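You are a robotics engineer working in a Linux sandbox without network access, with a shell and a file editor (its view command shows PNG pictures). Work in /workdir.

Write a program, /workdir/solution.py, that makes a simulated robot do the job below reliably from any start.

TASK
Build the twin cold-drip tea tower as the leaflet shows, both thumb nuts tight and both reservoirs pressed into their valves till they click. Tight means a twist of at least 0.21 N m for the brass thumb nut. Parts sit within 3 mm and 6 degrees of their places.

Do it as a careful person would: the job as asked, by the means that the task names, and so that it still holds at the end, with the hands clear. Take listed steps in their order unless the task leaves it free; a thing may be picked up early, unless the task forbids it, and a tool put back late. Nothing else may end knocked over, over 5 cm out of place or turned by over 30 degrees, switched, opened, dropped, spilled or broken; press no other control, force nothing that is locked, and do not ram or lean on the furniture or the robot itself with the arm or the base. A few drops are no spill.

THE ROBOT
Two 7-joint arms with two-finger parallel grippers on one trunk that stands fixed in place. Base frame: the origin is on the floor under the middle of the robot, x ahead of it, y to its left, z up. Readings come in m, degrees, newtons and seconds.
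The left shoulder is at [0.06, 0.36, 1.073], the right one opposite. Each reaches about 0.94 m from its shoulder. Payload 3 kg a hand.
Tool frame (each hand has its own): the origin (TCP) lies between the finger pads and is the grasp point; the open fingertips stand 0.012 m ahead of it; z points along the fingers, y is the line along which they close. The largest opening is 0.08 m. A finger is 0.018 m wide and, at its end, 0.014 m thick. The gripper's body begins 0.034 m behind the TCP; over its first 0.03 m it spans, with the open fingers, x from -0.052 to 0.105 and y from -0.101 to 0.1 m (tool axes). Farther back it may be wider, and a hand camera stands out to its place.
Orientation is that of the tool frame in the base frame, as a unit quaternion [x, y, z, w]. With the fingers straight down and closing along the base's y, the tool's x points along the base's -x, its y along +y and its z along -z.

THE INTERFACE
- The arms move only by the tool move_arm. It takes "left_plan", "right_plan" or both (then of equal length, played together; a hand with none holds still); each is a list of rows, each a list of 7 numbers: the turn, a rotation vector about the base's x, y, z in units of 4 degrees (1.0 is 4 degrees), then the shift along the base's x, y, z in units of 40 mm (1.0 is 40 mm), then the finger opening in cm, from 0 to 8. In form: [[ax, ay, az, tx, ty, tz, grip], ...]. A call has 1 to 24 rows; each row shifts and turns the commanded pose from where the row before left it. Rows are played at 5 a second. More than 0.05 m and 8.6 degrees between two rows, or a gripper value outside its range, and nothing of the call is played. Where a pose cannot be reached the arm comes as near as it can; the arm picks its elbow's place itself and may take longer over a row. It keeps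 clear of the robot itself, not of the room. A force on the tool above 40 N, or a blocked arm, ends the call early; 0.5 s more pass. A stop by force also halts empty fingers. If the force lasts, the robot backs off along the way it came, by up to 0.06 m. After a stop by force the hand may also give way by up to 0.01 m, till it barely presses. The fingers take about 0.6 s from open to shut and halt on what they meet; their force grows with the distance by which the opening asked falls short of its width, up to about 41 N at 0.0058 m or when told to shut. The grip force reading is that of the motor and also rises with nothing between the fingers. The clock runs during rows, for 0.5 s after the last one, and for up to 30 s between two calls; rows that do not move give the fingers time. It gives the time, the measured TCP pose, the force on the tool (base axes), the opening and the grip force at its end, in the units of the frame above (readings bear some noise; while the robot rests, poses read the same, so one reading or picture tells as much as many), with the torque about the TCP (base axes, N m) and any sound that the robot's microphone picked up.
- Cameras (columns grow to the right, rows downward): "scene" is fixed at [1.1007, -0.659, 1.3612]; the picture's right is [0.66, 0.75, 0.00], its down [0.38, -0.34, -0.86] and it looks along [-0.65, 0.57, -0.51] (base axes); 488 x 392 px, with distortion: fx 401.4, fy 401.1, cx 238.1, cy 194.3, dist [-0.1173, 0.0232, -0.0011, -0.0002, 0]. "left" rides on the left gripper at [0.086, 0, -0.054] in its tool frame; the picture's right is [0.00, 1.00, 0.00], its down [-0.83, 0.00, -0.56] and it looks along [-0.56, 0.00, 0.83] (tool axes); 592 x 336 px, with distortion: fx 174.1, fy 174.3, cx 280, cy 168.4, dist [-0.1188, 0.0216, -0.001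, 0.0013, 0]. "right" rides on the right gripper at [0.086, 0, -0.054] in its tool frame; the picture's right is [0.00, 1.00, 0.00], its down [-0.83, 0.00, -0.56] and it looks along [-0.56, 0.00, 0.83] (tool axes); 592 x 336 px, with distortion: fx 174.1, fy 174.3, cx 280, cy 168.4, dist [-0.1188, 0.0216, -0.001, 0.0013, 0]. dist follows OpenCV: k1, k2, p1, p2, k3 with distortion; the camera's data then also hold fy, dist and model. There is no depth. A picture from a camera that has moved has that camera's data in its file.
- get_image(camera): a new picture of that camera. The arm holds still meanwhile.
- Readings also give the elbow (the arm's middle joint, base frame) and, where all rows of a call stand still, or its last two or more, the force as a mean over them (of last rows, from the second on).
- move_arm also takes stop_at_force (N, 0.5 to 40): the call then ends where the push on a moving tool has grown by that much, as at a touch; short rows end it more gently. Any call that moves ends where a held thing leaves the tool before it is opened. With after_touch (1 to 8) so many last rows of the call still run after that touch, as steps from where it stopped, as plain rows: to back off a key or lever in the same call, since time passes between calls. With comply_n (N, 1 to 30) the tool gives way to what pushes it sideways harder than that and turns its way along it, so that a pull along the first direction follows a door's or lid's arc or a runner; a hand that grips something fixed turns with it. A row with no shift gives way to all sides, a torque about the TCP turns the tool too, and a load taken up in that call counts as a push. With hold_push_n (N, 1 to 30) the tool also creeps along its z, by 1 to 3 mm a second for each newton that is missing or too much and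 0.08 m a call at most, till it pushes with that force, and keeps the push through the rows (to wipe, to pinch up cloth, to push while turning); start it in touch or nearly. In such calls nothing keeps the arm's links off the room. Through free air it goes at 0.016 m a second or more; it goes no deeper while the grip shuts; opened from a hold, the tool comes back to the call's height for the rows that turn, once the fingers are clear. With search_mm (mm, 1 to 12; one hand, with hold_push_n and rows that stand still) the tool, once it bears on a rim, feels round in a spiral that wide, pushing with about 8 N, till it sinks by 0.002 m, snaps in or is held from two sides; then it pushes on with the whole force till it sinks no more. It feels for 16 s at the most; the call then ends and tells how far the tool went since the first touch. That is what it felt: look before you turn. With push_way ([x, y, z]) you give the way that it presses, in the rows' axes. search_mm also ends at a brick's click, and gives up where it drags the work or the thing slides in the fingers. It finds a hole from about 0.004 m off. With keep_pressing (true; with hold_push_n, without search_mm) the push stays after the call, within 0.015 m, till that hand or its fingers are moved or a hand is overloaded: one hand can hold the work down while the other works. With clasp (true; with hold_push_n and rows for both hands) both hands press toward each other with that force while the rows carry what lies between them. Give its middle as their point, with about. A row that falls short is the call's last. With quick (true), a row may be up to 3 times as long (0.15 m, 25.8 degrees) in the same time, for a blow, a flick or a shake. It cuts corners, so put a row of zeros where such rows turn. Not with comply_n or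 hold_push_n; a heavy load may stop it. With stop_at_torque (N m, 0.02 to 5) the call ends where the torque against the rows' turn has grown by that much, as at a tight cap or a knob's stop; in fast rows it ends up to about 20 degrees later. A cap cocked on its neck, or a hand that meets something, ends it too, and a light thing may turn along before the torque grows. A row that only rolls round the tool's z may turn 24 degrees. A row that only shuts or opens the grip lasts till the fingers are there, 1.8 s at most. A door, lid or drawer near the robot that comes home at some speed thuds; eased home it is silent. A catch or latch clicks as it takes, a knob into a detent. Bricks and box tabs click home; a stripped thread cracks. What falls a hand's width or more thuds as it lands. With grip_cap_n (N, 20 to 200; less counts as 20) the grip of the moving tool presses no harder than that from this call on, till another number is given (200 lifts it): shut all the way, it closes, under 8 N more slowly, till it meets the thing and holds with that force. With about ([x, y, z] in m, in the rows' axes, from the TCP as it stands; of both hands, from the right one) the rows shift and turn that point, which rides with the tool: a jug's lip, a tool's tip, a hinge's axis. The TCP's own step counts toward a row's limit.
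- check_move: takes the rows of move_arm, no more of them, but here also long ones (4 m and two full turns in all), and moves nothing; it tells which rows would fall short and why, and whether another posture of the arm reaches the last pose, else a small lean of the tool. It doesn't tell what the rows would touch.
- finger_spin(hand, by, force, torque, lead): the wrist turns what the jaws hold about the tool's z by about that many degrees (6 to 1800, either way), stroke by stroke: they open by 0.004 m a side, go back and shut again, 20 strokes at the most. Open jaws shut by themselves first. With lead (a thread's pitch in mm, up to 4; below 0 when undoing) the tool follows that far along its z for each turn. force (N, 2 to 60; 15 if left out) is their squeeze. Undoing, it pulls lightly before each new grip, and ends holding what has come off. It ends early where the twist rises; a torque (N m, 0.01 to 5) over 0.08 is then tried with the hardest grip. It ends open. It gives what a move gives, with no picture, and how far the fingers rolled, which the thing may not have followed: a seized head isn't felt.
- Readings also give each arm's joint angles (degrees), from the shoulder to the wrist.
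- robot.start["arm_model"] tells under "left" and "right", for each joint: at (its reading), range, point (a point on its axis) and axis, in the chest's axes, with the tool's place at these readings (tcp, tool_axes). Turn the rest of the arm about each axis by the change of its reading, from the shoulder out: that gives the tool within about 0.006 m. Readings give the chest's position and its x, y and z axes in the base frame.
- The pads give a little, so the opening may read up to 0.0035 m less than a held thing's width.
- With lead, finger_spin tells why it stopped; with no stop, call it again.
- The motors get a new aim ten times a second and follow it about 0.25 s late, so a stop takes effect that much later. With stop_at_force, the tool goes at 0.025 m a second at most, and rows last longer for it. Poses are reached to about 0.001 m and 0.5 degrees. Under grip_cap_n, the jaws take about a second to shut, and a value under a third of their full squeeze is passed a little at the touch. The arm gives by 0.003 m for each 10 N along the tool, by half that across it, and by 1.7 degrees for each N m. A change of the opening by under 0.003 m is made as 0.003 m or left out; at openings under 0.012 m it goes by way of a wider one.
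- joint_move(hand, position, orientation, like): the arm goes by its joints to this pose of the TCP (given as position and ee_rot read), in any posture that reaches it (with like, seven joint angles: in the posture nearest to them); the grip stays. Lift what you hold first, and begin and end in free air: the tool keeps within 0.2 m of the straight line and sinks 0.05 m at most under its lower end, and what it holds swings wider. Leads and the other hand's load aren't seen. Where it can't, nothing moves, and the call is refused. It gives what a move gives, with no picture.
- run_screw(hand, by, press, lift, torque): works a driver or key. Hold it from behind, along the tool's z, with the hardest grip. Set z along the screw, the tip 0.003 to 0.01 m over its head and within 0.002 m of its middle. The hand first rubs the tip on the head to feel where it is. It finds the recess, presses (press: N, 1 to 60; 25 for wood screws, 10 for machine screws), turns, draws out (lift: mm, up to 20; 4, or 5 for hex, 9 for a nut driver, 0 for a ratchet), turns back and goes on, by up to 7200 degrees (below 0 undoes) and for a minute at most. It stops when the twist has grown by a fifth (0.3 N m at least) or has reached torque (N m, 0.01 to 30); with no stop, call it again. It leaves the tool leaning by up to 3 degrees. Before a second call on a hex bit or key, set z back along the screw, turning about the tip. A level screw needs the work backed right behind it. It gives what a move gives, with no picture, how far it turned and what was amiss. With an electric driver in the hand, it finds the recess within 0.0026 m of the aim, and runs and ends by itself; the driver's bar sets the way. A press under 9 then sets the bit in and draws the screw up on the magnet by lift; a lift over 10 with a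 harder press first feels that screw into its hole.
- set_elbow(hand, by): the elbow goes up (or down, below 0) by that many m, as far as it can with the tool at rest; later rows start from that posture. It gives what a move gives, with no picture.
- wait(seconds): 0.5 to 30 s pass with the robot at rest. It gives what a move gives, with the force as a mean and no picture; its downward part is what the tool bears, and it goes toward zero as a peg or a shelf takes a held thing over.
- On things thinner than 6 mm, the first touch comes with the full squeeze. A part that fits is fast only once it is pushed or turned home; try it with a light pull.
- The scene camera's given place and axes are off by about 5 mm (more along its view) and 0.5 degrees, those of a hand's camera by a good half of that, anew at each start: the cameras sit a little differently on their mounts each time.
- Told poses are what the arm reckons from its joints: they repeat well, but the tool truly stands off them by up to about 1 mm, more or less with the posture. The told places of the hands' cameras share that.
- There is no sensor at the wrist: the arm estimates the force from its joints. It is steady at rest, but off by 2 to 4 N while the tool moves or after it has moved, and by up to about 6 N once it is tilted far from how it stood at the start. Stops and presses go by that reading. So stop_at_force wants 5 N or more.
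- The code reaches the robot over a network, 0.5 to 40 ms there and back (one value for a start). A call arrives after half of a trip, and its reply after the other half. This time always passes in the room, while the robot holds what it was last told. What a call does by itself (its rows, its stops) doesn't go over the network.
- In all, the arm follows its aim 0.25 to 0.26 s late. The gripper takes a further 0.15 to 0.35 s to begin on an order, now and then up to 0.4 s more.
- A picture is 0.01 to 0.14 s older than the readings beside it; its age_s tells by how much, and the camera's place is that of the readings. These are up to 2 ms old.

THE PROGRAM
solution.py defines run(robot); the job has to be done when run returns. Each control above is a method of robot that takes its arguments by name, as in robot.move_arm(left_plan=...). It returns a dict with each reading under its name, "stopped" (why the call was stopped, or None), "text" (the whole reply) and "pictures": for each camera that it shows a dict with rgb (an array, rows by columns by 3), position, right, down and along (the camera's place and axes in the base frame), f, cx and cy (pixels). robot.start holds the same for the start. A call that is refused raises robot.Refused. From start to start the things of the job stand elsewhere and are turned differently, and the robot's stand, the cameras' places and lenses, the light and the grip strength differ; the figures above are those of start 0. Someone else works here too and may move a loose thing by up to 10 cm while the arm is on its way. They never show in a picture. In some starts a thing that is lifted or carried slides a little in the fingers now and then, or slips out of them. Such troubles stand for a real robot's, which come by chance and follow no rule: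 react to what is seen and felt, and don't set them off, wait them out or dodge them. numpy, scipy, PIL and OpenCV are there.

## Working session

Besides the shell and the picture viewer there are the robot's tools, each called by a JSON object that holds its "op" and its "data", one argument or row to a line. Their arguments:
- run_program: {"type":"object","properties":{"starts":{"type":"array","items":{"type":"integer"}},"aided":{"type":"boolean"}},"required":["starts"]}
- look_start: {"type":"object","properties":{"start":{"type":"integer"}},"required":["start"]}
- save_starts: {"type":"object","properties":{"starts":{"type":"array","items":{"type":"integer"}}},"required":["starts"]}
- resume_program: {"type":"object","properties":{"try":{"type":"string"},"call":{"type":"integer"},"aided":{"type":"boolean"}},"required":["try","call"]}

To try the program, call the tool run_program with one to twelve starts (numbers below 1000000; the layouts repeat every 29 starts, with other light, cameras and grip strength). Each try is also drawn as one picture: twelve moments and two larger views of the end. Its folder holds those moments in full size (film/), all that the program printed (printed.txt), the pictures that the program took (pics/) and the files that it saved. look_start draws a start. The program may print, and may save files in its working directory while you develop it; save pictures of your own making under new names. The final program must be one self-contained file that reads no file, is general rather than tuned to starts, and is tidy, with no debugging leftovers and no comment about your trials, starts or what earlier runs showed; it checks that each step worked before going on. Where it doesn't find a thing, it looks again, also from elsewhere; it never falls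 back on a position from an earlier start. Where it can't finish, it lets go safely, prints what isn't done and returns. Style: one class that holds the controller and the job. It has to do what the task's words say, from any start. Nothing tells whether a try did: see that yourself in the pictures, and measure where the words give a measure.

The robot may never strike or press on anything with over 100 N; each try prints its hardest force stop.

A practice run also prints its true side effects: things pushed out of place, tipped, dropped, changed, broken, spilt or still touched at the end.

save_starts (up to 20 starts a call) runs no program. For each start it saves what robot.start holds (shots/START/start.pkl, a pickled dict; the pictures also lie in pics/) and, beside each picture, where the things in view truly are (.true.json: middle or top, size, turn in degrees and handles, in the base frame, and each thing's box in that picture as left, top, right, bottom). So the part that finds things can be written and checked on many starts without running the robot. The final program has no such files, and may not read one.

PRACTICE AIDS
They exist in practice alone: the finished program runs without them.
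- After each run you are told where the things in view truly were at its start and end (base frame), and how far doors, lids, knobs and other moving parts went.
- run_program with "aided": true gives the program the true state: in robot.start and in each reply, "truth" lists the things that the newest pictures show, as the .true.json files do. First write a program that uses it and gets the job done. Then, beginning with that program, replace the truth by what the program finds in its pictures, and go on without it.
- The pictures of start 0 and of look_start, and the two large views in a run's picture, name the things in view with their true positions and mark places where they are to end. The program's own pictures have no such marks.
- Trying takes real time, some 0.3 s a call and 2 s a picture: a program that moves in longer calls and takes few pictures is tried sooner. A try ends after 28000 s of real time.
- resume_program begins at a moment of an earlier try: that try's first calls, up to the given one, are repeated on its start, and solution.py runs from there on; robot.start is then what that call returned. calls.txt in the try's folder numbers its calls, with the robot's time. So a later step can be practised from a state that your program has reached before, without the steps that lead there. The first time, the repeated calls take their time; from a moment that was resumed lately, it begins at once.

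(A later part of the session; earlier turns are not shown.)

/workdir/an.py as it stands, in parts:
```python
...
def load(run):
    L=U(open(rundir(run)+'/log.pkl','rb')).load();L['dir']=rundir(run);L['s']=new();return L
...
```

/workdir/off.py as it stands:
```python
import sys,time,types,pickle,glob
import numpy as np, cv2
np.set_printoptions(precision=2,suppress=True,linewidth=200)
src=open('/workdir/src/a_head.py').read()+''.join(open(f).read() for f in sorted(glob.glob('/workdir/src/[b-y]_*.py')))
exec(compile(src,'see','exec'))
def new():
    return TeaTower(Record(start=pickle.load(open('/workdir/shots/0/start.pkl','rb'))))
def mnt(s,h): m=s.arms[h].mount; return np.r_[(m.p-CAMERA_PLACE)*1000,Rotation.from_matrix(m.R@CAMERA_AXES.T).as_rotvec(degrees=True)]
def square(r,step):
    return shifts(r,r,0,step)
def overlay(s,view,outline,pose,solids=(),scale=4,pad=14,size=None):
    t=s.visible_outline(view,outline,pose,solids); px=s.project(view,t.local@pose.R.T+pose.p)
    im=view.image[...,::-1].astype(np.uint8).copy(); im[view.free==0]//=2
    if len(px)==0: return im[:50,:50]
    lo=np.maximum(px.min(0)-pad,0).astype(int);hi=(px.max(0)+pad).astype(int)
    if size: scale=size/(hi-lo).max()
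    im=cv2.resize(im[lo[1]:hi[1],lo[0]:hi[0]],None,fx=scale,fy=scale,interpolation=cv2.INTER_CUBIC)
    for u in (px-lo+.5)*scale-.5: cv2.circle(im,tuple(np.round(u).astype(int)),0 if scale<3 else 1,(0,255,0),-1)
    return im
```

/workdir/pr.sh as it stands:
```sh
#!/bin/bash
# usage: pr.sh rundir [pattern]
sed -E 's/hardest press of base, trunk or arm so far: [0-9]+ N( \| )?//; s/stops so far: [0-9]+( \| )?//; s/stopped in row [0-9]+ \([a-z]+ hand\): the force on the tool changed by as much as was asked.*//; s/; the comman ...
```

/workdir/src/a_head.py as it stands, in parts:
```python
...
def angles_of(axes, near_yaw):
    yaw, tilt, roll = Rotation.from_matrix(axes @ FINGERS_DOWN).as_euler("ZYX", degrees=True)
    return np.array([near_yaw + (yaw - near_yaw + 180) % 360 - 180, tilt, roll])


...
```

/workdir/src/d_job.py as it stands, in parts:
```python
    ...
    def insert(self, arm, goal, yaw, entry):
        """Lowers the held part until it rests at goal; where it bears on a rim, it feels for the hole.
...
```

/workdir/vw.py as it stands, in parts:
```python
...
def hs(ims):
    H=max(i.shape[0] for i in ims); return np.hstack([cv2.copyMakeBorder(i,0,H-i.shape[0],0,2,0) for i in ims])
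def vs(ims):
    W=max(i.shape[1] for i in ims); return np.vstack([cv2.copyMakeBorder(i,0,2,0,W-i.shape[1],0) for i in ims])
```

{"op": "run_program", "data": {
  "starts": [33,34],
  "aided": true
}}

```text
start 33: the program ran to its end; ended at 489 s after 305 calls; force stops 0; side effects: none; picture: runs/022_start33/film.png
truly, at the start (base frame, m): tower base middle [0.522, -0.059, 0.865], turned 1.0 degrees; tower shelf middle [0.643, 0.174, 0.759], turned -1.0 degrees; glass beaker middle [0.278, -0.213, 0.773], turned -8.0 degrees; amber brew glass middle [0.535, 0.062, 0.791], turned -3.0 degrees; white filter middle [0.454, -0.175, 0.772], turned -173.0 degrees; brass spacer middle [0.702, -0.031, 0.786], turned 16.0 degrees; black drip valve middle [0.445, 0.066, 0.77], turned -3.0 degrees; wooden lid middle [0.328, -0.007, 0.754], turned 68.0 degrees; tower shelf middle [0.645, 0.26, 0.759], turned -1.0 degrees; glass beaker middle [0.8, -0.181, 0.773], turned 92.0 degrees; amber brew glass middle [0.619, 0.057, 0.791], turned -4.0 degrees; white filter middle [0.668, -0.199, 0.772], turned 109.0 degrees; brass spacer middle [0.764, -0.044, 0.786], turned 14.0 degrees; black drip valve middle [0.709, 0.051, 0.77], turned -4.0 degrees; wooden lid middle [0.325, 0.154, 0.754], turned 112.0 degrees; brass thumb nut middle [0.587, -0.189, 0.748], turned -84.0 degrees
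truly, at the end (base frame, m): tower base middle [0.522, -0.059, 0.865], turned 1.0 degrees; tower shelf middle [0.522, -0.059, 0.859], turned 2.0 degrees; glass beaker middle [0.564, -0.058, 0.794], turned 57.0 degrees; amber brew glass middle [0.534, 0.061, 0.791], turned -11.0 degrees; brass spacer middle [0.702, -0.031, 0.786], turned 16.0 degrees; tower shelf middle [0.645, 0.26, 0.759], turned -1.0 degrees; amber brew glass middle [0.619, 0.057, 0.791], turned -4.0 degrees; white filter middle [0.668, -0.199, 0.772], turned 109.0 degrees; brass spacer middle [0.764, -0.044, 0.786], turned 14.0 degrees; black drip valve middle [0.709, 0.051, 0.77], turned -4.0 degrees; wooden lid middle [0.325, 0.154, 0.754], turned 112.0 degrees; brass thumb nut middle [0.587, -0.189, 0.748], turned -84.0 degrees; brass thumb nut middle [0.81, -0.107, 0.748], turned -17.0 degrees; blue reservoir middle [0.71, -0.101, 0.782], turned 0.0 degrees; drying ring middle [0.71, -0.101, 0.748], turned 0.0 degrees; shelf rest middle [0.644, 0.217, 0.746], turned -1.0 degrees
    #273 p [521.7 -57.4 866.5] d [-0.2  0.1 -0. ] [-0.    0.01  0.17] q0.88 n205
TAKE #273 t458 real1212 brew glass left [535.  63. 832.] tilt 0 along 0 aside 0 roll 0 yaws -52 -40 gap 20.5 
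     approach.locate #277 p [534.9  63.3 831.7] d [0.3 0.2 0.1] [ 0.01 -0.01 -0.  ] q0.68 n106
     is_there     #277 p [534.9  63.3 831.7] d [-0.   0.   0.1] [ 0.01 -0.01 -0.  ] q0.68 n106
     approach.locate #279 p [534.6  63.4 832.3] d [-0.3  0.1  0.6] [0.03 0.01 0.  ] q0.68 n297
     is_there     #279 p [534.5  63.5 832.5] d [-0.1  0.1  0.3] [0.02 0.   0.  ] q0.72 n198
   lower #281 855.3->825.3 at 825.7  F [0.9, 0.7, 3.0] M [0.02, 0.19, 0.24] w73.7
     is_there     #282 p [534.7  63.5 832.2] d [ 0.1  0.2 -0. ] [ 0.02 -0.02  0.  ] q0.76 n237
   fingers 0.0 -> 52.7 gf 31.5
     grip         #284 p [ 0.5  0.6 -7.1] d [0.3 0.6 0.3] [-0.03  0.03 -0.  ] q0.74 n167
   lower #285 824.9->859.9 at 860.7  F [-0.1, -0.7, -0.2] M [0.25, -0.02, -0.04] w52.9
 FIT #285 brew glass 0.042
   #286 move_arm: stopped in row 1 (left hand): the held thing left the tool; the commanded pose is now the measured one
Setback: a move ended early (stopped in row 1 (left hand): the held thing left the tool; the commanded pose is now the measured one).
   lower #287 870.2->900.2 at 900.2  F [0.5, -1.1, -0.8] M [0.27, 0.05, -0.06] w0.0
While putting it back: the brew glass slipped out of the fingers.
     find_tower   #305 p [522.  -57.  766.1] d [0.1 0.5 0.1] [ 0.02 -0.01  0.18] q0.77 n1774
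     find_tower   #305 p [641.3 285.2 766. ] d [-4.7  5.2  0. ] [ 0.01  0.01 -0.85] q0.23 n509
     find_tower   #305 p [519.7  -6.8 765.9] d [-2.3 -4.8 -0.1] [-0.01 -0.01 -0.84] q0.26 n589
     find_tower   #305 p [650.1 244.8 765.4] d [ 2.1 -5.2 -0.6] [-0.01  0.    0.83] q0.22 n557
Traceback (most recent call last):
  File "solution.py", line 1647, in run
    d.build()
    ~~~~~~~^^
  File "solution.py", line 1510, in build
    self.survey()
    ~~~~~~~~~~~^^
  File "solution.py", line 1603, in survey
    super().survey(*a)
    ~~~~~~~~~~~~~~^^^^
  File "solution.py", line 1060, in survey
    self.hide_tower(view)
    ~~~~~~~~~~~~~~~^^^^^^
  File "solution.py", line 1085, in hide_tower
    for x, y, c, s, hx, hy, radius, *heights, _ in self.solids_of(seat.kind, self.seat_pose(seat)) * seat.filled:
                                                   ~~~~~~~~~~~~~~~~~~~~~~~~~~~~~~~~~~~~~~~~~~~~~~~~^~~~~~~~~~~~~
TypeError: can't multiply sequence by non-int of type 'numpy.bool'
END #305 t489 real1288 filled 3

start 34: the program ran to its end; ended at 1449 s after 756 calls; force stops 2, the hardest at 40 N; side effects: none; picture: runs/022_start34/film.png
truly, at the start (base frame, m): tower base middle [0.555, -0.097, 0.865], turned 11.0 degrees; tower shelf middle [0.659, 0.147, 0.759], turned -7.0 degrees; glass beaker middle [0.331, -0.228, 0.773], turned 124.0 degrees; amber brew glass middle [0.556, 0.039, 0.791], turned 4.0 degrees; white filter middle [0.508, -0.226, 0.772], turned 127.0 degrees; brass spacer middle [0.626, 0.051, 0.786], turned -4.0 degrees; black drip valve middle [0.466, 0.033, 0.77], turned 4.0 degrees; wooden lid middle [0.445, 0.129, 0.754], turned -64.0 degrees; tower shelf middle [0.67, 0.232, 0.759], turned -7.0 degrees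; glass beaker middle [0.765, -0.192, 0.773], turned -77.0 degrees; amber brew glass middle [0.695, 0.05, 0.791], turned -1.0 degrees; white filter middle [0.85, -0.132, 0.772], turned 18.0 degrees; brass spacer middle [0.821, -0.033, 0.786], turned 34.0 degrees; black drip valve middle [0.785, 0.048, 0.77], turned -1.0 degrees; wooden lid middle [0.357, 0.022, 0.754], turned 19.0 degrees; brass thumb nut middle [0.681, -0.223, 0.748], turned -49.0 degrees
truly, at the end (base frame, m): tower base middle [0.56, -0.105, 0.865], turned 15.0 degrees; tower shelf middle [0.559, -0.105, 0.966], turned 15.0 degrees; glass beaker middle [0.521, -0.116, 0.794], turned 140.0 degrees; amber brew glass middle [0.601, -0.094, 0.882], turned 10.0 degrees; white filter middle [0.6, -0.095, 0.904], turned 85.0 degrees; brass spacer middle [0.668, -0.076, 0.913], turned -27.0 degrees; black drip valve middle [0.6, -0.094, 0.968], turned 27.0 degrees; wooden lid middle [0.6, -0.094, 1.063], turned -73.0 degrees; tower shelf middle [0.561, -0.104, 0.859], turned 15.0 degrees; glass beaker middle [0.602, -0.095, 0.794], turned -56.0 degrees; amber brew glass middle [0.521, -0.115, 0.882], turned 15.0 degrees; white filter middle [0.522, -0.115, 0.904], turned 130.0 degrees; brass spacer middle [0.451, -0.133, 0.913], turned -24.0 degrees; black drip valve middle [0.518, -0.116, 0.968], turned -40.0 degrees; wooden lid middle [0.518, -0.117, 1.063], turned -5.0 degrees; brass thumb nut middle [0.669, -0.077, 0.982], turned -12.0 degrees
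.2 1074.9] d [ 0.6 -0.7 -0.6] [-0.  0.  0.] q0.70 n113
TAKE #727 t1407 real3166 lid left [444. 128. 766.] tilt 0 along 0 aside 0 roll 0 yaws -31 -40 gap 10.0 
   untwist #729 right [14.9, -27.8, -20.1, 128.8, -9.3, 77.6, -1.1] -> [-5.8, -26.1, -3.2, 129.1, -1.5, 77.0, -8.5] [-0.0049, -0.3581, 1.3929]
     approach.locate #732 p [444.  127.3 765.4] d [ 0.  -0.3 -0.4] [ 0.01 -0.   -0.  ] q0.76 n78
     is_there     #732 p [444.1 127.3 765.1] d [ 0.1 -0.1 -0.3] [ 0.01 -0.   -0.  ] q0.76 n78
     approach.locate #734 p [444.2 127.9 765.9] d [0.2 0.6 0.4] [ 0.01 -0.    0.  ] q0.73 n207
     is_there     #734 p [444.3 128.  765.9] d [0.1 0.1 0. ] [ 0.  0. -0.] q0.82 n143
   lower #736 795.9->765.9 at 765.7  F [1.0, -0.8, -1.2] M [0.0, 0.31, 0.17] w34.9
     is_there     #737 p [443.7 128.7 767.2] d [-0.5  0.8  1.3] [-0. -0.  0.] q0.66 n104
   fingers 0.0 -> 14.4 gf 38.7
     grip         #739 p [0.1 0.2 0.2] d [-0.1  0.2  0.2] [ 0.02  0.01 -0.  ] q0.66 n91
   lower #740 765.9->800.9 at 801.2  F [0.7, -0.8, -0.6] M [0.11, 0.25, -0.03] w14.4
 FIT #740 lid 0.042
     check_grip   #743 p [0.  0.2 0.2] d [-0. -0. -0.] [ 0. -0. -0.] q0.73 n91
     check_grip   #743 p [-0.2  0.1  0.3] d [-0.2 -0.1  0.2] [ 0.01 -0.33 -0.  ] q0.73 n90
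   grip #743 [0.1 0.2 0.2] tilt 0.1 w14.4 true-belief [ 0.1  0.3 -2.5] tilt 0
     find_tower   #743 p [ 559.2 -105.4  766.4] d [0.9 0.4 0.4] [-0.   -0.    0.13] q0.70 n373
     aim          #743 p [ 599.8  -94.6 1056. ] d [-0.   0.1  0.5] [ 0.02  0.02 -0.  ] q0.81 n191
     check_grip   #746 p [0.  0.2 0.2] d [-0.  -0.1  0. ] [ 0. -0. -0.] q0.73 n94
     check_grip   #746 p [-0.1  0.1  0.4] d [-0.2 -0.1  0.2] [ 0.01 -0.31 -0.  ] q0.70 n88
   grip #746 [0.1 0.2 0.2] tilt 0.1 w14.4 true-belief [ 0.7  1.1 -2.4] tilt 0
     aim          #746 p [ 599.8  -94.6 1056.2] d [-0.   0.1  0.7] [ 0.04 -0.   -0.  ] q0.71 n287
     check_grip   #748 p [0.  0.2 0.2] d [-0.  -0.1  0. ] [ 0.01 -0.   -0.  ] q0.74 n93
     check_grip   #748 p [-0.5  0.3  6.5] d [-0.6  0.   6.3] [-0.    2.13  0.  ] q0.48 n59
   grip #748 [0.1 0.2 0.2] tilt 0.1 w14.4 true-belief [ 0.7  0.7 -2.3] tilt 0
     aim          #748 p [ 599.8  -94.6 1056.1] d [-0.   0.   0.6] [ 0.03 -0.01 -0.  ] q0.72 n399
   home 1075.7
   lower #750 1086.7->1063.7 at 1074.8 TOUCH F [0.5, -0.7, 0.1] M [0.23, 0.1, 0.08] w14.4
   fingers 25.0 -> 24.5 gf 0.0
     inspect      #754 p [ 599.5  -94.7 1075.3] d [-0.3 -0.1 -0.2] [0.01 0.01 0.  ] q0.76 n121
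The tower is built.
END #756 t1449 real3226 filled 18
```

```bash
cd /workdir; ./pr.sh 022_start34 'TAKE|Setback|!|While|#[0-9]+ [a-z_]+:|thread|NUT|TWIST|SURVEY|untwist|TOUCH|inspect'
```

```text
SURVEY #34 tower [555.  -97.3 766. ] 10.73 beak(763,-193|0.68) beak(332,-229|0.52) shel(669,232|0.98) shel(658,146|1.00) brew(694,50|0.59) brew(556,39|0.53) filt(850,-133|0.97) filt(508,-227|0.92) spac(626,50|0.87) spac(820,-34|0.
TAKE #34 t46 real100 beaker right [ 332. -229.  806.] tilt 24 along 0 aside 0 roll 0 yaws 38 49 gap 18.7 
   untwist #50 right [10.2, 10.2, 23.7, 101.6, -10.3, 92.2, -13.5] -> [28.4, 9.4, 3.8, 101.6, -7.4, 92.3, -15.5] [0.1741, -0.2919, 1.3709]
   lower #56 830.7->810.7 at 823.9 TOUCH F [-0.2, 1.3, 2.0] M [0.09, -0.22, -0.07] w55.4
     inspect      #60 p [ 513.7 -105.6  828.2] d [-0.1  0.1  1.2] [-0.02  0.01  0.  ] q0.56 n119
TAKE #60 t95 real196 beaker right [ 763. -193.  806.] tilt 8 along 0 aside 0 roll 0 yaws -47 51 gap 5.1 
   #77 move_arm: stopped in row 8 (right hand): the force on the tool passed its limit at 40 N (the readings are from after the stop)
Setback: a move ended early (stopped in row 8 (right hand): the force on the tool passed its limit at 40 N (the readings are from after the stop)).
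   lower #84 805.5->787.5 at 799.7 TOUCH F [-1.5, -2.8, 3.3] M [0.42, -0.18, -0.16] w55.8
   untwist #90 right [13.0, -27.2, -18.5, 128.6, -8.4, 77.6, -1.7] -> [-6.3, -26.0, -2.9, 128.9, -1.2, 77.2, -8.7] [-0.004, -0.3571, 1.393]
SURVEY #105 tower [ 556.5 -100.   766. ] 12.09 beak(763,-194|0.64) shel(658,146|0.99) shel(669,231|0.98) brew(556,39|0.64) brew(694,50|0.62) filt(851,-133|0.89) filt(508,-227|0.87) spac(820,-34|0.88) spac(625,50|0.81) nut(681,-224
TAKE #105 t155 real354 beaker right [ 763. -194.  806.] tilt 8 along 0 aside 0 roll 0 yaws -47 51 gap 4.7 
   untwist #107 left [-25.9, -28.6, 19.9, 129.3, 9.6, 78.2, -10.3] -> [-7.7, -27.2, 5.2, 129.9, 2.4, 77.2, -3.6] [-0.0101, 0.3431, 1.3921]
   untwist #123 right [7.3, 14.6, 22.7, 97.2, -8.8, 77.0, -18.1] -> [23.9, 13.2, 4.1, 97.7, -4.3, 76.6, -21.1] [0.1971, -0.293, 1.3621]
   #124 move_arm: stopped in row 9 (right hand): the force on the tool passed its limit at 40 N (the readings are from after the stop)
Setback: a move ended early (stopped in row 9 (right hand): the force on the tool passed its limit at 40 N (the readings are from after the stop)).
   lower #131 805.9->787.9 at 800.0 TOUCH F [-1.0, 1.8, 1.9] M [-0.19, -0.21, -0.2] w55.8
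SURVEY #151 tower [ 560.  -105.3  766. ] 14.86 beak(763,-193|0.61) shel(669,231|0.99) shel(658,146|1.00) brew(556,40|0.56) brew(695,50|0.62) filt(851,-133|0.91) filt(508,-227|0.91) spac(820,-34|0.83) spac(626,50|0.89) nut(589,-214
TAKE #151 t233 real552 beaker right [ 763. -193.  806.] tilt 8 along 0 aside 0 roll 0 yaws -47 -26 gap 5.4 
   lower #173 828.6->808.6 at 820.3 TOUCH F [-0.1, 0.0, 1.7] M [0.3, -0.2, -0.07] w55.8
     inspect      #177 p [600.7 -94.3 827.7] d [-0.6  0.1  0.7] [ 0.01  0.02 -0.  ] q0.66 n154
TAKE #177 t284 real651 shelf left [669. 231. 767.] tilt 0 along 25 aside 0 roll 0 yaws -7 15 gap 4.8 
   untwist #181 left [-6.3, 19.5, 20.2, 98.6, -7.3, 63.0, 8.7] -> [9.7, 19.0, 2.3, 98.0, -0.8, 63.3, 4.8] [0.238, 0.326, 1.345]
   thread #207 rows 2 z 1006.3  F [0.1, 0.4, -1.0] M [-0.05, 0.04, 0.01]
   thread #208 rows 24 z 998.7  F [0.4, 0.1, -1.4] M [-0.01, 0.19, -0.08]
   thread #210 rows 1 z 999.3  F [-0.2, -0.3, -1.0] M [0.05, 0.13, -0.08]
   thread #211 rows 5 z 990.9  F [-0.1, -0.2, -1.7] M [0.05, 0.08, -0.01]
   thread #212 rows 24 z 983.8  F [0.0, 0.2, -2.1] M [-0.05, 0.23, -0.02]
   thread #214 rows 1 z 983.6  F [0.6, -0.5, -2.0] M [0.0, 0.18, -0.08]
   lower #218 872.4->854.4 at 866.6 TOUCH F [0.1, -0.6, -0.2] M [0.11, 0.01, -0.04] w51.8
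     inspect      #222 p [ 559.1 -104.3  866.8] d [0.1 0.2 0.3] [ 0.   -0.03 -0.14] q0.90 n207
TAKE #222 t359 real876 brew glass left [556.  40. 832.] tilt 0 along 0 aside 0 roll 0 yaws -33 -28 gap 20.8 
   lower #246 920.7->903.7 at 916.1 TOUCH F [0.1, -0.6, 0.7] M [0.12, -0.02, 0.06] w53.3
     inspect      #250 p [599.8 -93.9 923.2] d [-0.  -0.3  0.2] [0.01 0.01 0.  ] q0.67 n148
TAKE #250 t398 real979 brew glass left [695.  50. 830.] tilt 0 along 0 aside 0 roll 0 yaws -42 -30 gap 19.4 
   #262 move_arm: stopped in row 7 (left hand): the held thing left the tool
Setback: a move ended early (stopped in row 7 (left hand): the held thing left the tool).
While putting it back: the brew glass slipped out of the fingers.
SURVEY #281 tower [ 559.9 -105.1  766. ] 14.87 brew(695,50|0.59) filt(851,-133|0.93) filt(508,-227|0.87) spac(626,50|0.86) spac(820,-34|0.84) shel(658,146|1.00) nut(589,-214|0.93) nut(681,-224|0.87) valv(466,32|0.97) valv(784,47|0
TAKE #281 t428 real1063 brew glass right [695.  50. 831.] tilt 0 along 0 aside 0 roll 0 yaws 33 44 gap 21.0 
   lower #305 920.8->903.8 at 916.4 TOUCH F [-1.7, -0.5, 1.3] M [0.24, -0.3, -0.09] w53.6
     inspect      #309 p [ 519.4 -114.6  923.5] d [0.5 0.6 0.5] [ 0.   -0.01  0.  ] q0.71 n166
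TAKE #309 t483 real1183 filter right [ 508. -227.  804.] tilt -8 along 0 aside 0 roll 0 yaws 69 26 gap 5.5 
   lower #334 945.5->927.5 at 939.0 TOUCH F [-0.9, -0.8, 3.2] M [0.24, -0.04, -0.06] w10.8
     inspect      #338 p [600.1 -94.9 934.9] d [-0.6 -1.1 -1.1] [ 0. -0. -0.] q0.68 n28
TAKE #338 t524 real1288 filter right [ 851. -133.  804.] tilt -24 along 0 aside 0 roll 0 yaws 64 176 gap 6.2 
   untwist #341 right [2.0, 49.9, 19.1, 55.3, 4.6, 61.2, -53.2] -> [7.4, 48.4, 8.9, 56.1, 13.6, 61.3, -56.5] [0.346, -0.3102, 1.2222]
   untwist #356 right [-3.4, 9.2, 29.1, 103.0, 6.9, 90.0, -151.0] -> [19.2, 8.0, 4.7, 103.0, 10.1, 90.5, -153.8] [0.176, -0.3119, 1.375]
   lower #365 946.1->928.1 at 939.9 TOUCH F [0.3, -0.6, 0.6] M [0.2, -0.19, -0.19] w10.8
     inspect      #369 p [ 520.5 -115.7  935.2] d [ 0.4 -0.3 -0.8] [-0. -0.  0.] q1.00 n30
TAKE #369 t570 real1390 spacer right [626.  50. 831.] tilt 0 along 0 aside 0 roll 0 yaws 48 25 gap 5.0 
   lower #397 967.2->949.2 at 960.9 TOUCH F [-0.4, 0.4, 1.6] M [0.11, -0.25, 0.02] w17.6
     inspect      #401 p [667.3 -76.2 959.2] d [-0.6  0.2  0.2] [-0.01 -0.    0.  ] q0.97 n76
TAKE #401 t617 real1495 spacer right [820. -34. 832.] tilt -32 along 0 aside 0 roll 0 yaws 87 30 gap 9.8 
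   untwist #420 right [7.2, -35.0, 24.1, 153.4, 26.7, 29.0, -18.6] -> [19.1, -33.5, 11.7, 154.5, 12.8, 26.8, -8.8] [-0.0459, -0.379, 1.3811]
   lower #430 970.1->952.1 at 968.4 TOUCH F [-2.4, 1.5, 2.7] M [-0.02, -0.12, -0.26] w17.6
   #432 move_arm: the right tool went since the first touch: [-0.0011, -0.0006, -0.0001] | stopped in row 2 (right hand): it sank and bears again, or is held from two sides
   lower #435 965.5->952.1 at 964.5 TOUCH F [-2.3, 1.2, 2.6] M [0.02, -0.06, -0.2] w17.6
   !goal moved [-0.57 -0.44  0.  ]
     inspect      #439 p [ 451.3 -133.   959. ] d [-0.1  0.   0. ] [ 0. -0. -0.] q0.82 n99
TAKE #439 t672 real1646 shelf left [658. 146. 766.] tilt 0 along -5 aside 0 roll 0 yaws -7 15 gap 4.1 
   untwist #463 left [27.7, 25.9, 18.9, 88.6, -8.8, 67.2, 62.8] -> [38.3, 24.9, 6.1, 88.7, -2.8, 66.7, 59.5] [0.217, 0.2252, 1.3247]
   thread #469 rows 2 z 1006.6  F [0.5, 0.1, -0.6] M [-0.04, 0.23, 0.02]
   thread #470 rows 24 z 999.3  F [0.3, -0.5, -1.0] M [0.0, 0.28, 0.07]
   thread #472 rows 1 z 999.0  F [0.8, 0.0, -1.1] M [-0.14, 0.25, 0.1]
   thread #473 rows 5 z 990.5  F [0.7, -0.2, -1.6] M [-0.06, 0.4, 0.04]
   thread #474 rows 24 z 983.5  F [0.3, -0.1, -1.1] M [0.02, 0.22, 0.1]
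   thread #476 rows 1 z 983.2  F [1.1, -0.3, -2.2] M [0.04, 0.22, 0.11]
   lower #477 983.5->961.8 at 974.2 TOUCH F [0.5, -0.3, -0.6] M [0.16, 0.09, 0.1] w51.5
     inspect      #481 p [ 558.3 -104.7  973.8] d [-0.7 -0.2  0.3] [ 0.   -0.01 -0.09] q0.88 n224
TAKE #481 t733 real1809 nut right [ 681. -224.  757.] tilt 16 along 0 aside 0 roll 0 yaws -48 25 gap 6.9 
   !SLID #496 [-0.5  0.1  5.2] tilt 0.2 w28.1 true-belief [-1.   0.8 -0.5] tilt 0
   lower #508 1015.7->992.7 at 1003.2 TOUCH F [-0.2, -0.5, 1.2] M [0.28, -0.29, -0.19] w28.1
     inspect      #512 p [667.5 -76.8 999.4] d [-0.3 -0.3 -0.1] [0. 0. 0.] q0.87 n66
TAKE #512 t776 real1881 nut right [ 668.  -76. 1000.] tilt 0 along 0 aside 0 roll 0 yaws 25 25 gap 6.0 
   #520 finger_spin: fingers rolled: 1000.0 | strokes: 7
   #522 finger_spin: fingers rolled: 900.0 | strokes: 6
   #524 finger_spin: fingers rolled: 370.0 | strokes: 6 | stopped: the twist at the wrist rose to the torque asked for
  TWIST True [0.12, 0.12, 0.26, 0.23, 0.2, 0.35, 0.3, 0.32, -0.15]
  NUT short 1.0 z 989.5 True
TAKE #536 t974 real2349 nut right [ 589. -214.  757.] tilt -24 along 0 aside 0 roll 0 yaws 119 30 gap 7.2 
   untwist #555 right [-4.2, -28.5, 37.6, 154.6, 34.5, 27.7, -24.3] -> [17.0, -24.6, 14.7, 156.3, 13.1, 23.6, -9.2] [-0.003, -0.3573, 1.394]
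   lower #561 1012.2->989.2 at 1008.3 TOUCH F [-1.1, 0.0, 1.7] M [0.12, -0.12, -0.01] w28.1
   #563 move_arm: the right tool went since the first touch: [-0.0011, -0.0005, -0.0072] | stopped in row 2 (right hand): it sank and bears again, or is held from two sides
   lower #566 1001.7->989.2 at 1000.8 TOUCH F [-0.4, 0.8, 2.1] M [0.14, -0.13, -0.12] w28.1
   !goal moved [-0.77 -0.65  0.  ]
     inspect      #570 p [ 451.1 -133.5  998.9] d [ 0.1  0.1 -0.6] [ 0.   -0.01  0.  ] q0.88 n74
TAKE #570 t1017 real2440 nut right [ 452. -133. 1000.] tilt 0 along 0 aside 0 roll 0 yaws 30 30 gap 6.0 
   #578 finger_spin: fingers rolled: 1040.0 | strokes: 7
   #580 finger_spin: fingers rolled: 900.0 | strokes: 6
   #582 finger_spin: fingers rolled: 262.0 | strokes: 4 | stopped: the twist at the wrist rose to the torque asked for
  TWIST True [-0.05, 0.21, 0.45, 0.38, -0.07]
  NUT short 1.8 z 990.6 True
TAKE #590 t1207 real2789 valve right [466.  32. 791.] tilt 0 along 0 aside 0 roll 0 yaws 4 26 gap 4.0 
   untwist #593 right [-1.8, 7.4, 47.2, 117.3, -6.4, 58.0, 44.9] -> [42.1, 4.7, 1.8, 117.8, 0.1, 57.5, 40.1] [0.1381, -0.285, 1.381]
   lower #615 994.3->975.3 at 988.3 TOUCH F [-0.1, 1.1, 2.1] M [0.08, -0.3, -0.08] w33.1
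     inspect      #619 p [600.1 -94.5 988.8] d [ 0.5 -0.   0.3] [ 0.   -0.01  0.  ] q0.79 n66
TAKE #619 t1248 real2860 valve left [784.  47. 791.] tilt -16 along 0 aside 0 roll 0 yaws -3 -42 gap 4.9 
   lower #643 996.8->977.8 at 990.9 TOUCH F [0.7, 0.8, 0.8] M [-0.16, 0.11, 0.03] w33.1
     inspect      #647 p [ 518.9 -116.2  988.3] d [ 0.6 -0.4 -0.2] [-0. -0. -0.] q0.71 n65
TAKE #647 t1290 real2932 reservoir left [ 346. -115.  820.] tilt 0 along 0 aside 0 roll 0 yaws -51 -40 gap 23.1 
   !SLID #661 [ 1.6  0.1 -9.3] tilt 0.6 w54.0
   !SLID #666 [ 2.2  0.1 -9.6] tilt 0.6 w54.0
   lower #668 1062.9->1038.9 at 1048.1 TOUCH F [1.6, -0.7, 0.1] M [0.03, 0.26, -0.02] w54.0
   #669 move_arm: heard: snap | 
   lower #669 1048.1->1028.1 at 1046.7 TOUCH F [0.6, -1.2, 0.7] M [0.03, 0.26, -0.02] w54.0
     inspect      #673 p [ 599.7  -94.6 1056.1] d [-0.2  0.  -0.4] [-0.01 -0.01  0.  ] q0.75 n186
TAKE #673 t1326 real3022 reservoir right [753. -98. 821.] tilt -32 along 0 aside 0 roll 0 yaws 121 28 gap 15.4 
   !SLID #688 [-6.7 -0.  -3.4] tilt 0.2 w55.4
   lower #695 1066.1->1042.1 at 1052.5 TOUCH F [-1.4, 0.9, 2.3] M [0.19, -0.2, -0.02] w55.4
   #696 move_arm: heard: snap | 
   lower #696 1052.5->1032.5 at 1051.2 TOUCH F [-2.1, 1.3, 2.3] M [0.07, -0.43, -0.15] w55.4
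     inspect      #700 p [ 519.1 -114.7 1056.1] d [-0.5  0.3 -0.4] [-0.01  0.    0.  ] q0.48 n128
     inspect      #702 p [ 518.9 -115.5 1055.9] d [-0.8 -0.3 -0.6] [ 0.02 -0.03  0.  ] q0.55 n312
     inspect      #702 p [ 518.7 -115.6 1055.9] d [-0.9 -0.4 -0.6] [ 0.01 -0.03  0.  ] q0.54 n303
TAKE #702 t1374 real3115 lid right [357.  21. 765.] tilt 0 along 0 aside 0 roll 0 yaws 52 28 gap 10.0 
   untwist #704 right [27.7, -13.0, 23.1, 128.3, 5.3, 63.7, -4.3] -> [47.9, -12.2, 4.0, 128.5, 0.7, 63.6, -0.6] [0.0651, -0.3461, 1.3991]
   lower #723 1087.0->1064.0 at 1075.3 TOUCH F [0.2, 0.6, 2.8] M [0.14, -0.35, 0.13] w14.4
     inspect      #727 p [ 518.2 -117.2 1074.9] d [ 0.6 -0.7 -0.6] [-0.  0.  0.] q0.70 n113
TAKE #727 t1407 real3166 lid left [444. 128. 766.] tilt 0 along 0 aside 0 roll 0 yaws -31 -40 gap 10.0 
   untwist #729 right [14.9, -27.8, -20.1, 128.8, -9.3, 77.6, -1.1] -> [-5.8, -26.1, -3.2, 129.1, -1.5, 77.0, -8.5] [-0.0049, -0.3581, 1.3929]
   lower #750 1086.7->1063.7 at 1074.8 TOUCH F [0.5, -0.7, 0.1] M [0.23, 0.1, 0.08] w14.4
     inspect      #754 p [ 599.5  -94.7 1075.3] d [-0.3 -0.1 -0.2] [0.01 0.01 0.  ] q0.76 n121
```

View /workdir/runs/022_start34/film.png

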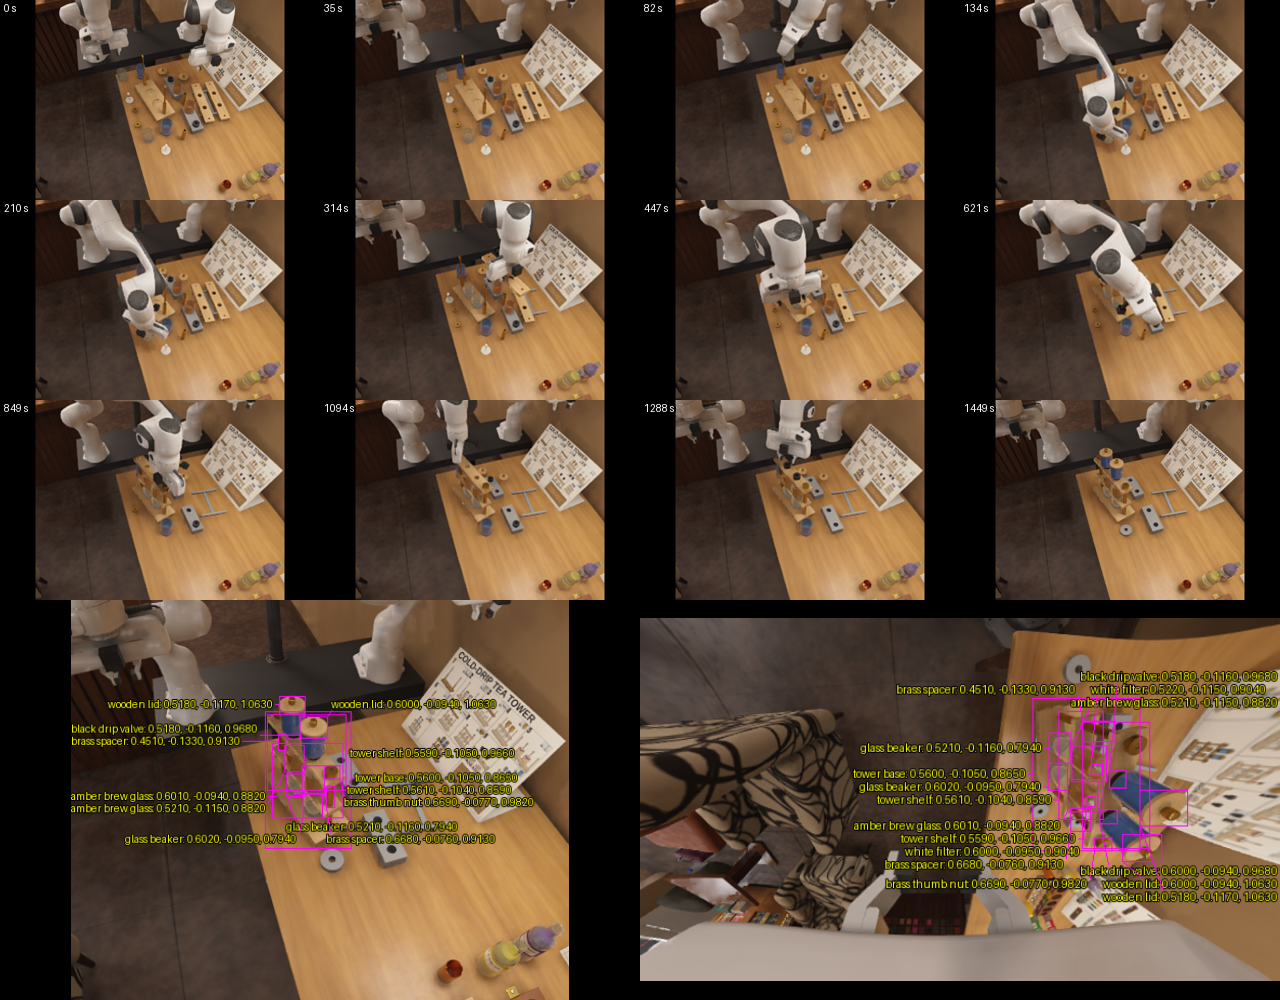

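```bash
cd /workdir; ./pr.sh 022_start34 | sed -n '/^TAKE #60/,/^TAKE #177/p' | cut -c1-170 | head -70; cat > /tmp/t.py <<'EOF'
import sys;sys.path.insert(0,'/workdir')
from an import *
L=load('022_start34')
for n,name,k,r in L['calls']:
    if 72<=n<=79 or 121<=n<=125:
        print(n,name,len(k.get('right_plan',[])),r['right_position'],angles_of(Rotation.from_quat(r['right_ee_rot']).as_matrix(),0).round(1),r['right_wrist_force'],r['right_joint angles'],r['stopped'])
        if n in(77,124): print(np.array(k['right_plan']))
EOF
python /tmp/t.py
```

```text
TAKE #60 t95 real196 beaker right [ 763. -193.  806.] tilt 8 along 0 aside 0 roll 0 yaws -47 51 gap 5.1 
     approach.locate #64 p [ 763.8 -193.2  806.4] d [ 0.9 -0.3  0. ] [-0.   -0.01 -0.  ] q0.71 n110
     is_there     #64 p [ 763.8 -193.2  806.4] d [-0.  0.  0.] [-0.   -0.01 -0.  ] q0.72 n110
     approach.locate #66 p [ 763.9 -193.3  805.5] d [ 0.  -0.1 -0.9] [-0.01 -0.03  0.  ] q0.75 n313
     is_there     #66 p [ 763.9 -193.3  805.3] d [ 0.  -0.  -0.1] [-0.02 -0.03 -0.  ] q0.81 n208
   lower #68 829.6->799.6 at 799.5  F [-0.8, -0.7, 0.9] M [0.18, -0.16, -0.02] w76.3
     is_there     #69 p [ 763.8 -192.8  805.7] d [-0.   0.5  0.3] [-0.02 -0.04  0.  ] q0.78 n186
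   fingers 0.0 -> 55.8 gf 39.2
     grip         #71 p [ 0.9  0.2 -5.9] d [-0.   0.2 -0.2] [ 0.01 -0.15  0.  ] q0.77 n128
   lower #72 799.7->834.7 at 834.8  F [-1.4, -1.7, -2.8] M [0.35, -0.26, -0.18] w55.8
 FIT #72 beaker 0.042
     check_grip   #75 p [ 0.9  0.2 -5.9] d [0. 0. 0.] [-0.   -0.01 -0.  ] q0.81 n133
     check_grip   #75 p [ 1.   0.2 -5.9] d [0.1 0.  0. ] [-0.01 -0.14 -0.  ] q0.79 n130
   grip #75 [ 0.9  0.2 -5.9] tilt 0.1 w55.8 true-belief [-0.6  0.3 -0.2] tilt 0
     find_tower   #75 p [555.6 -97.7 765.9] d [ 0.5  0.3 -0.1] [-0.01 -0.    0.08] q0.88 n236
   #77 move_arm: stopped in row 8 (right hand): the force on the tool passed its limit at 40 N (the readings are from after the stop)
Setback: a move ended early (stopped in row 8 (right hand): the force on the tool passed its limit at 40 N (the readings are from after the stop)).
   lower #78 875.6->905.6 at 906.7  F [-0.7, -0.5, -0.9] M [0.1, -0.08, -0.17] w55.8
     check_grip   #82 p [ 0.9  0.2 -5.9] d [0. 0. 0.] [-0.01  0.   -0.  ] q0.88 n141
     check_grip   #82 p [ 0.9  0.2 -5.9] d [0. 0. 0.] [-0.02  0.04 -0.  ] q0.89 n143
   grip #82 [ 0.9  0.2 -5.9] tilt 1.5 w55.8 true-belief [ 0.7  0.6 -0.5] tilt 1
   home 799.5
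   lower #84 805.5->787.5 at 799.7 TOUCH F [-1.5, -2.8, 3.3] M [0.42, -0.18, -0.16] w55.8
   fingers 66.0 -> 65.9 gf 0.0
   untwist #90 right [13.0, -27.2, -18.5, 128.6, -8.4, 77.6, -1.7] -> [-6.3, -26.0, -2.9, 128.9, -1.2, 77.2, -8.7] [-0.004, -0.3571, 1.393]
     find_tower   #105 p [ 556.5 -100.   765.1] d [ 0.9 -2.4 -0.9] [-0.04 -0.04  1.32] q0.82 n1615
     find_tower   #105 p [ 556.5 -100.   765.1] d [-1.5 -0.  -0.9] [-0.04 -0.04  0.09] q0.83 n1619
     find_tower   #105 p [677.4 258.8 766.7] d [5.4 6.8 0.7] [-0.01 -0.01  0.57] q0.33 n653
     find_tower   #105 p [650.5 118.3 767. ] d [-7.5 -9.7  1. ] [-0.01  0.01  0.64] q0.30 n648
SURVEY #105 tower [ 556.5 -100.   766. ] 12.09 beak(763,-194|0.64) shel(658,146|0.99) shel(669,231|0.98) brew(556,39|0.64) brew(694,50|0.62) filt(851,-133|0.89) filt(508,
 mount left [ 4.33 -0.75 -1.86] [-0.05 -0.14  0.  ]
 mount right [ 3.03  2.48 -4.34] [-0.42  0.03 -0.  ]
TAKE #105 t155 real354 beaker right [ 763. -194.  806.] tilt 8 along 0 aside 0 roll 0 yaws -47 51 gap 4.7 
   untwist #107 left [-25.9, -28.6, 19.9, 129.3, 9.6, 78.2, -10.3] -> [-7.7, -27.2, 5.2, 129.9, 2.4, 77.2, -3.6] [-0.0101, 0.3431, 1.3921]
     approach.locate #110 p [ 763.7 -193.   805.9] d [0.6 1.  0.1] [-0.   -0.01  0.  ] q0.80 n121
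     is_there     #110 p [ 763.7 -193.   806. ] d [0. 0. 0.] [-0.   -0.01  0.  ] q0.80 n120
     approach.locate #112 p [ 764.  -193.   805.8] d [ 0.3  0.1 -0.1] [-0.01 -0.03  0.  ] q0.72 n301
     is_there     #112 p [ 764.1 -193.1  805.6] d [ 0.1 -0.1 -0.2] [-0.02 -0.03 -0.  ] q0.81 n218
   lower #114 829.9->799.9 at 800.1  F [-0.1, -0.2, 1.5] M [0.13, -0.17, -0.1] w75.6
     is_there     #115 p [ 763.9 -192.9  805.8] d [-0.1  0.1  0.1] [-0.   -0.03  0.  ] q0.70 n167
   fingers 0.0 -> 55.8 gf 39.6
     grip         #117 p [ 0.9  0.2 -5.8] d [0.  0.2 0. ] [-0.08 -0.18 -0.01] q0.79 n133
   lower #118 799.9->834.9 at 834.8  F [-0.6, -0.3, -1.0] M [0.26, -0.23, -0.22] w55.8
 FIT #118 beaker 0.042
     check_grip   #121 p [ 0.9  0.2 -5.8] d [ 0. -0.  0.] [ 0.   -0.01  0.  ] q0.76 n127
     check_grip   #121 p [ 1.   0.2 -5.8] d [ 0.1 -0.  -0. ] [ 0.01 -0.21  0.  ] q0.76 n128
   grip #121 [ 0.9  0.2 -5.8] tilt 0.1 w55.8 true-belief [-0.6  0.1 -0.4] tilt 0
     find_tower   #121 p [557.  -99.8 765.9] d [ 0.5  0.2 -0.1] [-0.01 -0.   -0.05] q0.86 n225
   untwist #123 right [7.3, 14.6, 22.7, 97.2, -8.8, 77.0, -18.1] -> [23.9, 13.2, 4.1, 97.7, -4.3, 76.6, -21.1] [0.1971, -0.293, 1.3621]
   #124 move_arm: stopped in row 9 (right hand): the force on the tool passed its limit at 40 N (the readings are from after the stop)
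Setback: a move ended early (stopped in row 9 (right hand): the force on the tool passed its limit at 40 N (the readings are from after the stop)).
   lower #125 861.7->891.7 at 892.8  F [0.4, -0.3, -1.2] M [0.18, -0.16, -0.13] w55.8
     check_grip   #129 p [ 0.9  0.2 -5.8] d [ 0. -0.  0.] [ 0.   -0.01  0.  ] q0.92 n153
     check_grip   #129 p [ 0.9  0.2 -5.8] d [-0. -0.  0.] [-0.   -0.12 -0.  ] q0.92 n153
   grip #129 [ 0.9  0.2 -5.8] tilt 0.6 w55.8 true-belief [ 0.6  0.4 -0. ] tilt 0
   home 799.9
   lower #131 805.9->787.9 at 800.0 TOUCH F [-1.0, 1.8, 1.9] M [-0.19, -0.21, -0.2] w55.8
   fingers 66.0 -> 65.9 gf 0.0
     find_tower   #151 p [ 559.9 -105.2  764.9] d [ 3.  -5.4 -1.1] [-0.05 -0.04  2.81] q0.78 n1695
     find_tower   #151 p [ 560.  -105.3  764.9] d [-2.   0.7 -1.1] [-0.05 -0.03 -1.14] q0.80 n1781
     find_tower   #151 p [677.4 257.5 766.2] d [3.4 3.5 0.2] [ 0.    0.01 -3.46] q0.32 n648
     find_tower   #151 p [657.5 116.  766.5] d [-2.5 -6.   0.5] [ 0.01 -0.02  0.47] q0.31 n663
SURVEY #151 tower [ 560.  -105.3  766. ] 14.86 beak(763,-193|0.61) shel(669,231|0.99) shel(658,146|1.00) brew(556,40|0.56) brew(695,50|0.62) filt(851,-133|0.91) filt(508,
 mount left [ 4.33 -0.75 -1.86] [-0.05 -0.14  0.  ]
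 mount right [ 3.03  2.48 -4.34] [-0.42  0.03 -0.  ]
TAKE #151 t233 real552 beaker right [ 763. -193.  806.] tilt 8 along 0 aside 0 roll 0 yaws -47 -26 gap 5.4 
     approach.locate #155 p [ 763.9 -193.   806.3] d [ 0.6 -0.2 -0. ] [-0.   -0.01  0.  ] q0.75 n112
     is_there     #155 p [ 763.9 -193.1  806.2] d [ 0. -0. -0.] [ 0.   -0.01  0.  ] q0.75 n113
     approach.locate #157 p [ 763.9 -193.   805.7] d [-0.1  0.  -0.6] [-0.01 -0.03  0.  ] q0.73 n295
     is_there     #157 p [ 763.9 -193.1  805.5] d [ 0.  -0.  -0.2] [-0.02 -0.03 -0.  ] q0.77 n193
72 move_arm 8 [0.7656, -0.1933, 0.8344] [-47.    8.1   0.2] [-1.4, -1.7, -2.8] [19.1, 50.8, -9.9, 76.5, 17.4, 58.4, 49.6] None
73 move_arm 7 [0.7652, -0.1926, 1.0851] [-47.2   8.1   0.1] [1.2, -0.1, -1.5] [18.2, 38.4, -11.1, 60.3, 13.7, 86.4, 54.9] None
74 move_arm 16 [0.6342, -0.0446, 1.0846] [50.7  8.3  0.1] [-0.1, -0.5, 0.3] [25.9, 24.1, 4.7, 82.0, -4.8, 81.8, -19.4] None
76 move_arm 2 [0.5978, -0.0893, 1.0846] [50.3  8.3 -0.1] [0.5, 1.1, -0.7] [23.8, 13.5, 4.3, 97.5, -4.2, 76.7, -21.0] None
77 move_arm 10 [0.6009, -0.0874, 0.8752] [49.7  6.3 -0.6] [-9.7, -2.4, 0.7] [25.8, 27.3, 1.7, 110.0, -5.1, 48.5, -18.9] stopped in row 8 (right hand): the force on the tool passed its limit at 40 N (the readings are from after the stop); the commanded pose is now the measured one
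[[ 0.    0.    0.    0.    0.   -0.84  0.  ]
 [ 0.    0.    0.    0.    0.   -0.84  0.  ]
 [ 0.    0.    0.    0.    0.   -0.84  0.  ]
 [ 0.    0.    0.    0.    0.   -0.84  0.  ]
 [ 0.    0.    0.    0.    0.   -0.84  0.  ]
 [ 0.    0.    0.    0.    0.   -0.84  0.  ]
 [ 0.    0.    0.    0.    0.   -0.84  0.  ]
 [ 0.    0.    0.    0.    0.    0.    0.  ]
 [ 0.    0.    0.    0.    0.    0.    0.  ]
 [ 0.    0.    0.    0.    0.    0.    0.  ]]
78 move_arm 7 [0.6014, -0.088, 0.9063] [49.8  7.  -0.3] [-0.7, -0.5, -0.9] [25.5, 24.5, 2.0, 109.0, -4.7, 52.9, -19.4] None
79 move_arm 5 [0.6015, -0.0881, 1.085] [49.8  7.  -0.3] [-0.8, -0.2, -0.3] [24.8, 13.4, 3.1, 97.7, -3.7, 75.4, -20.8] None
122 move_arm 2 [0.5998, -0.0902, 1.0846] [50.3  8.2 -0.1] [-1.0, 1.2, -0.1] [7.3, 14.6, 22.7, 97.2, -8.8, 77.0, -18.1] None
123 joint_move 0 [0.598, -0.0913, 1.0856] [50.3  8.1 -0.3] [-1.2, 0.9, -1.2] [23.9, 13.2, 4.1, 97.7, -4.3, 76.6, -21.1] None
124 move_arm 10 [0.5987, -0.091, 0.8613] [50.1  7.5 -0.3] [-0.1, -0.3, -0.3] [23.6, 28.6, 3.9, 110.1, -6.8, 48.3, -18.3] stopped in row 9 (right hand): the force on the tool passed its limit at 40 N (the readings are from after the stop); the commanded pose is now the measured one
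[[ 0.    0.    0.    0.    0.   -0.84  0.  ]
 [ 0.    0.    0.    0.    0.   -0.84  0.  ]
 [ 0.    0.    0.    0.    0.   -0.84  0.  ]
 [ 0.    0.    0.    0.    0.   -0.84  0.  ]
 [ 0.    0.    0.    0.    0.   -0.84  0.  ]
 [ 0.    0.    0.    0.    0.   -0.84  0.  ]
 [ 0.    0.    0.    0.    0.   -0.84  0.  ]
 [ 0.    0.    0.    0.    0.    0.    0.  ]
 [ 0.    0.    0.    0.    0.    0.    0.  ]
 [ 0.    0.    0.    0.    0.    0.    0.  ]]
125 move_arm 7 [0.5992, -0.0913, 0.8924] [50.3  7.9 -0.2] [0.4, -0.3, -1.2] [23.3, 25.8, 4.2, 109.2, -6.4, 52.5, -18.8] None
```

```bash
cd /workdir; ls runs/022_start34/film | head -20; python -c "
import cv2,glob
from vw import hs,vs
a=cv2.imread('start0/pics/000_scene.png');print(a.shape)
F=sorted(glob.glob('runs/022_start34/film/*'));ims=[cv2.imread(f) for f in F]
print([i.shape for i in ims])
c=lambda im,x,y,w,h:cv2.resize(im[y:y+h,x:x+w],None,fx=3,fy=3,interpolation=cv2.INTER_CUBIC)
cv2.imwrite('v/a.png',vs([c(ims[0],0,0,488,160),hs([c(ims[k],150,50,160,200) for k in (5,6,7)])]))"
```

```text
00_0s.png
01_35s.png
02_82s.png
03_134s.png
04_210s.png
05_314s.png
06_447s.png
07_621s.png
08_849s.png
09_1094s.png
10_1288s.png
11_1449s.png
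(392, 488, 3)
[(400, 640, 3), (400, 640, 3), (400, 640, 3), (400, 640, 3), (400, 640, 3), (400, 640, 3), (400, 640, 3), (400, 640, 3), (400, 640, 3), (400, 640, 3), (400, 640, 3), (400, 640, 3)]
```

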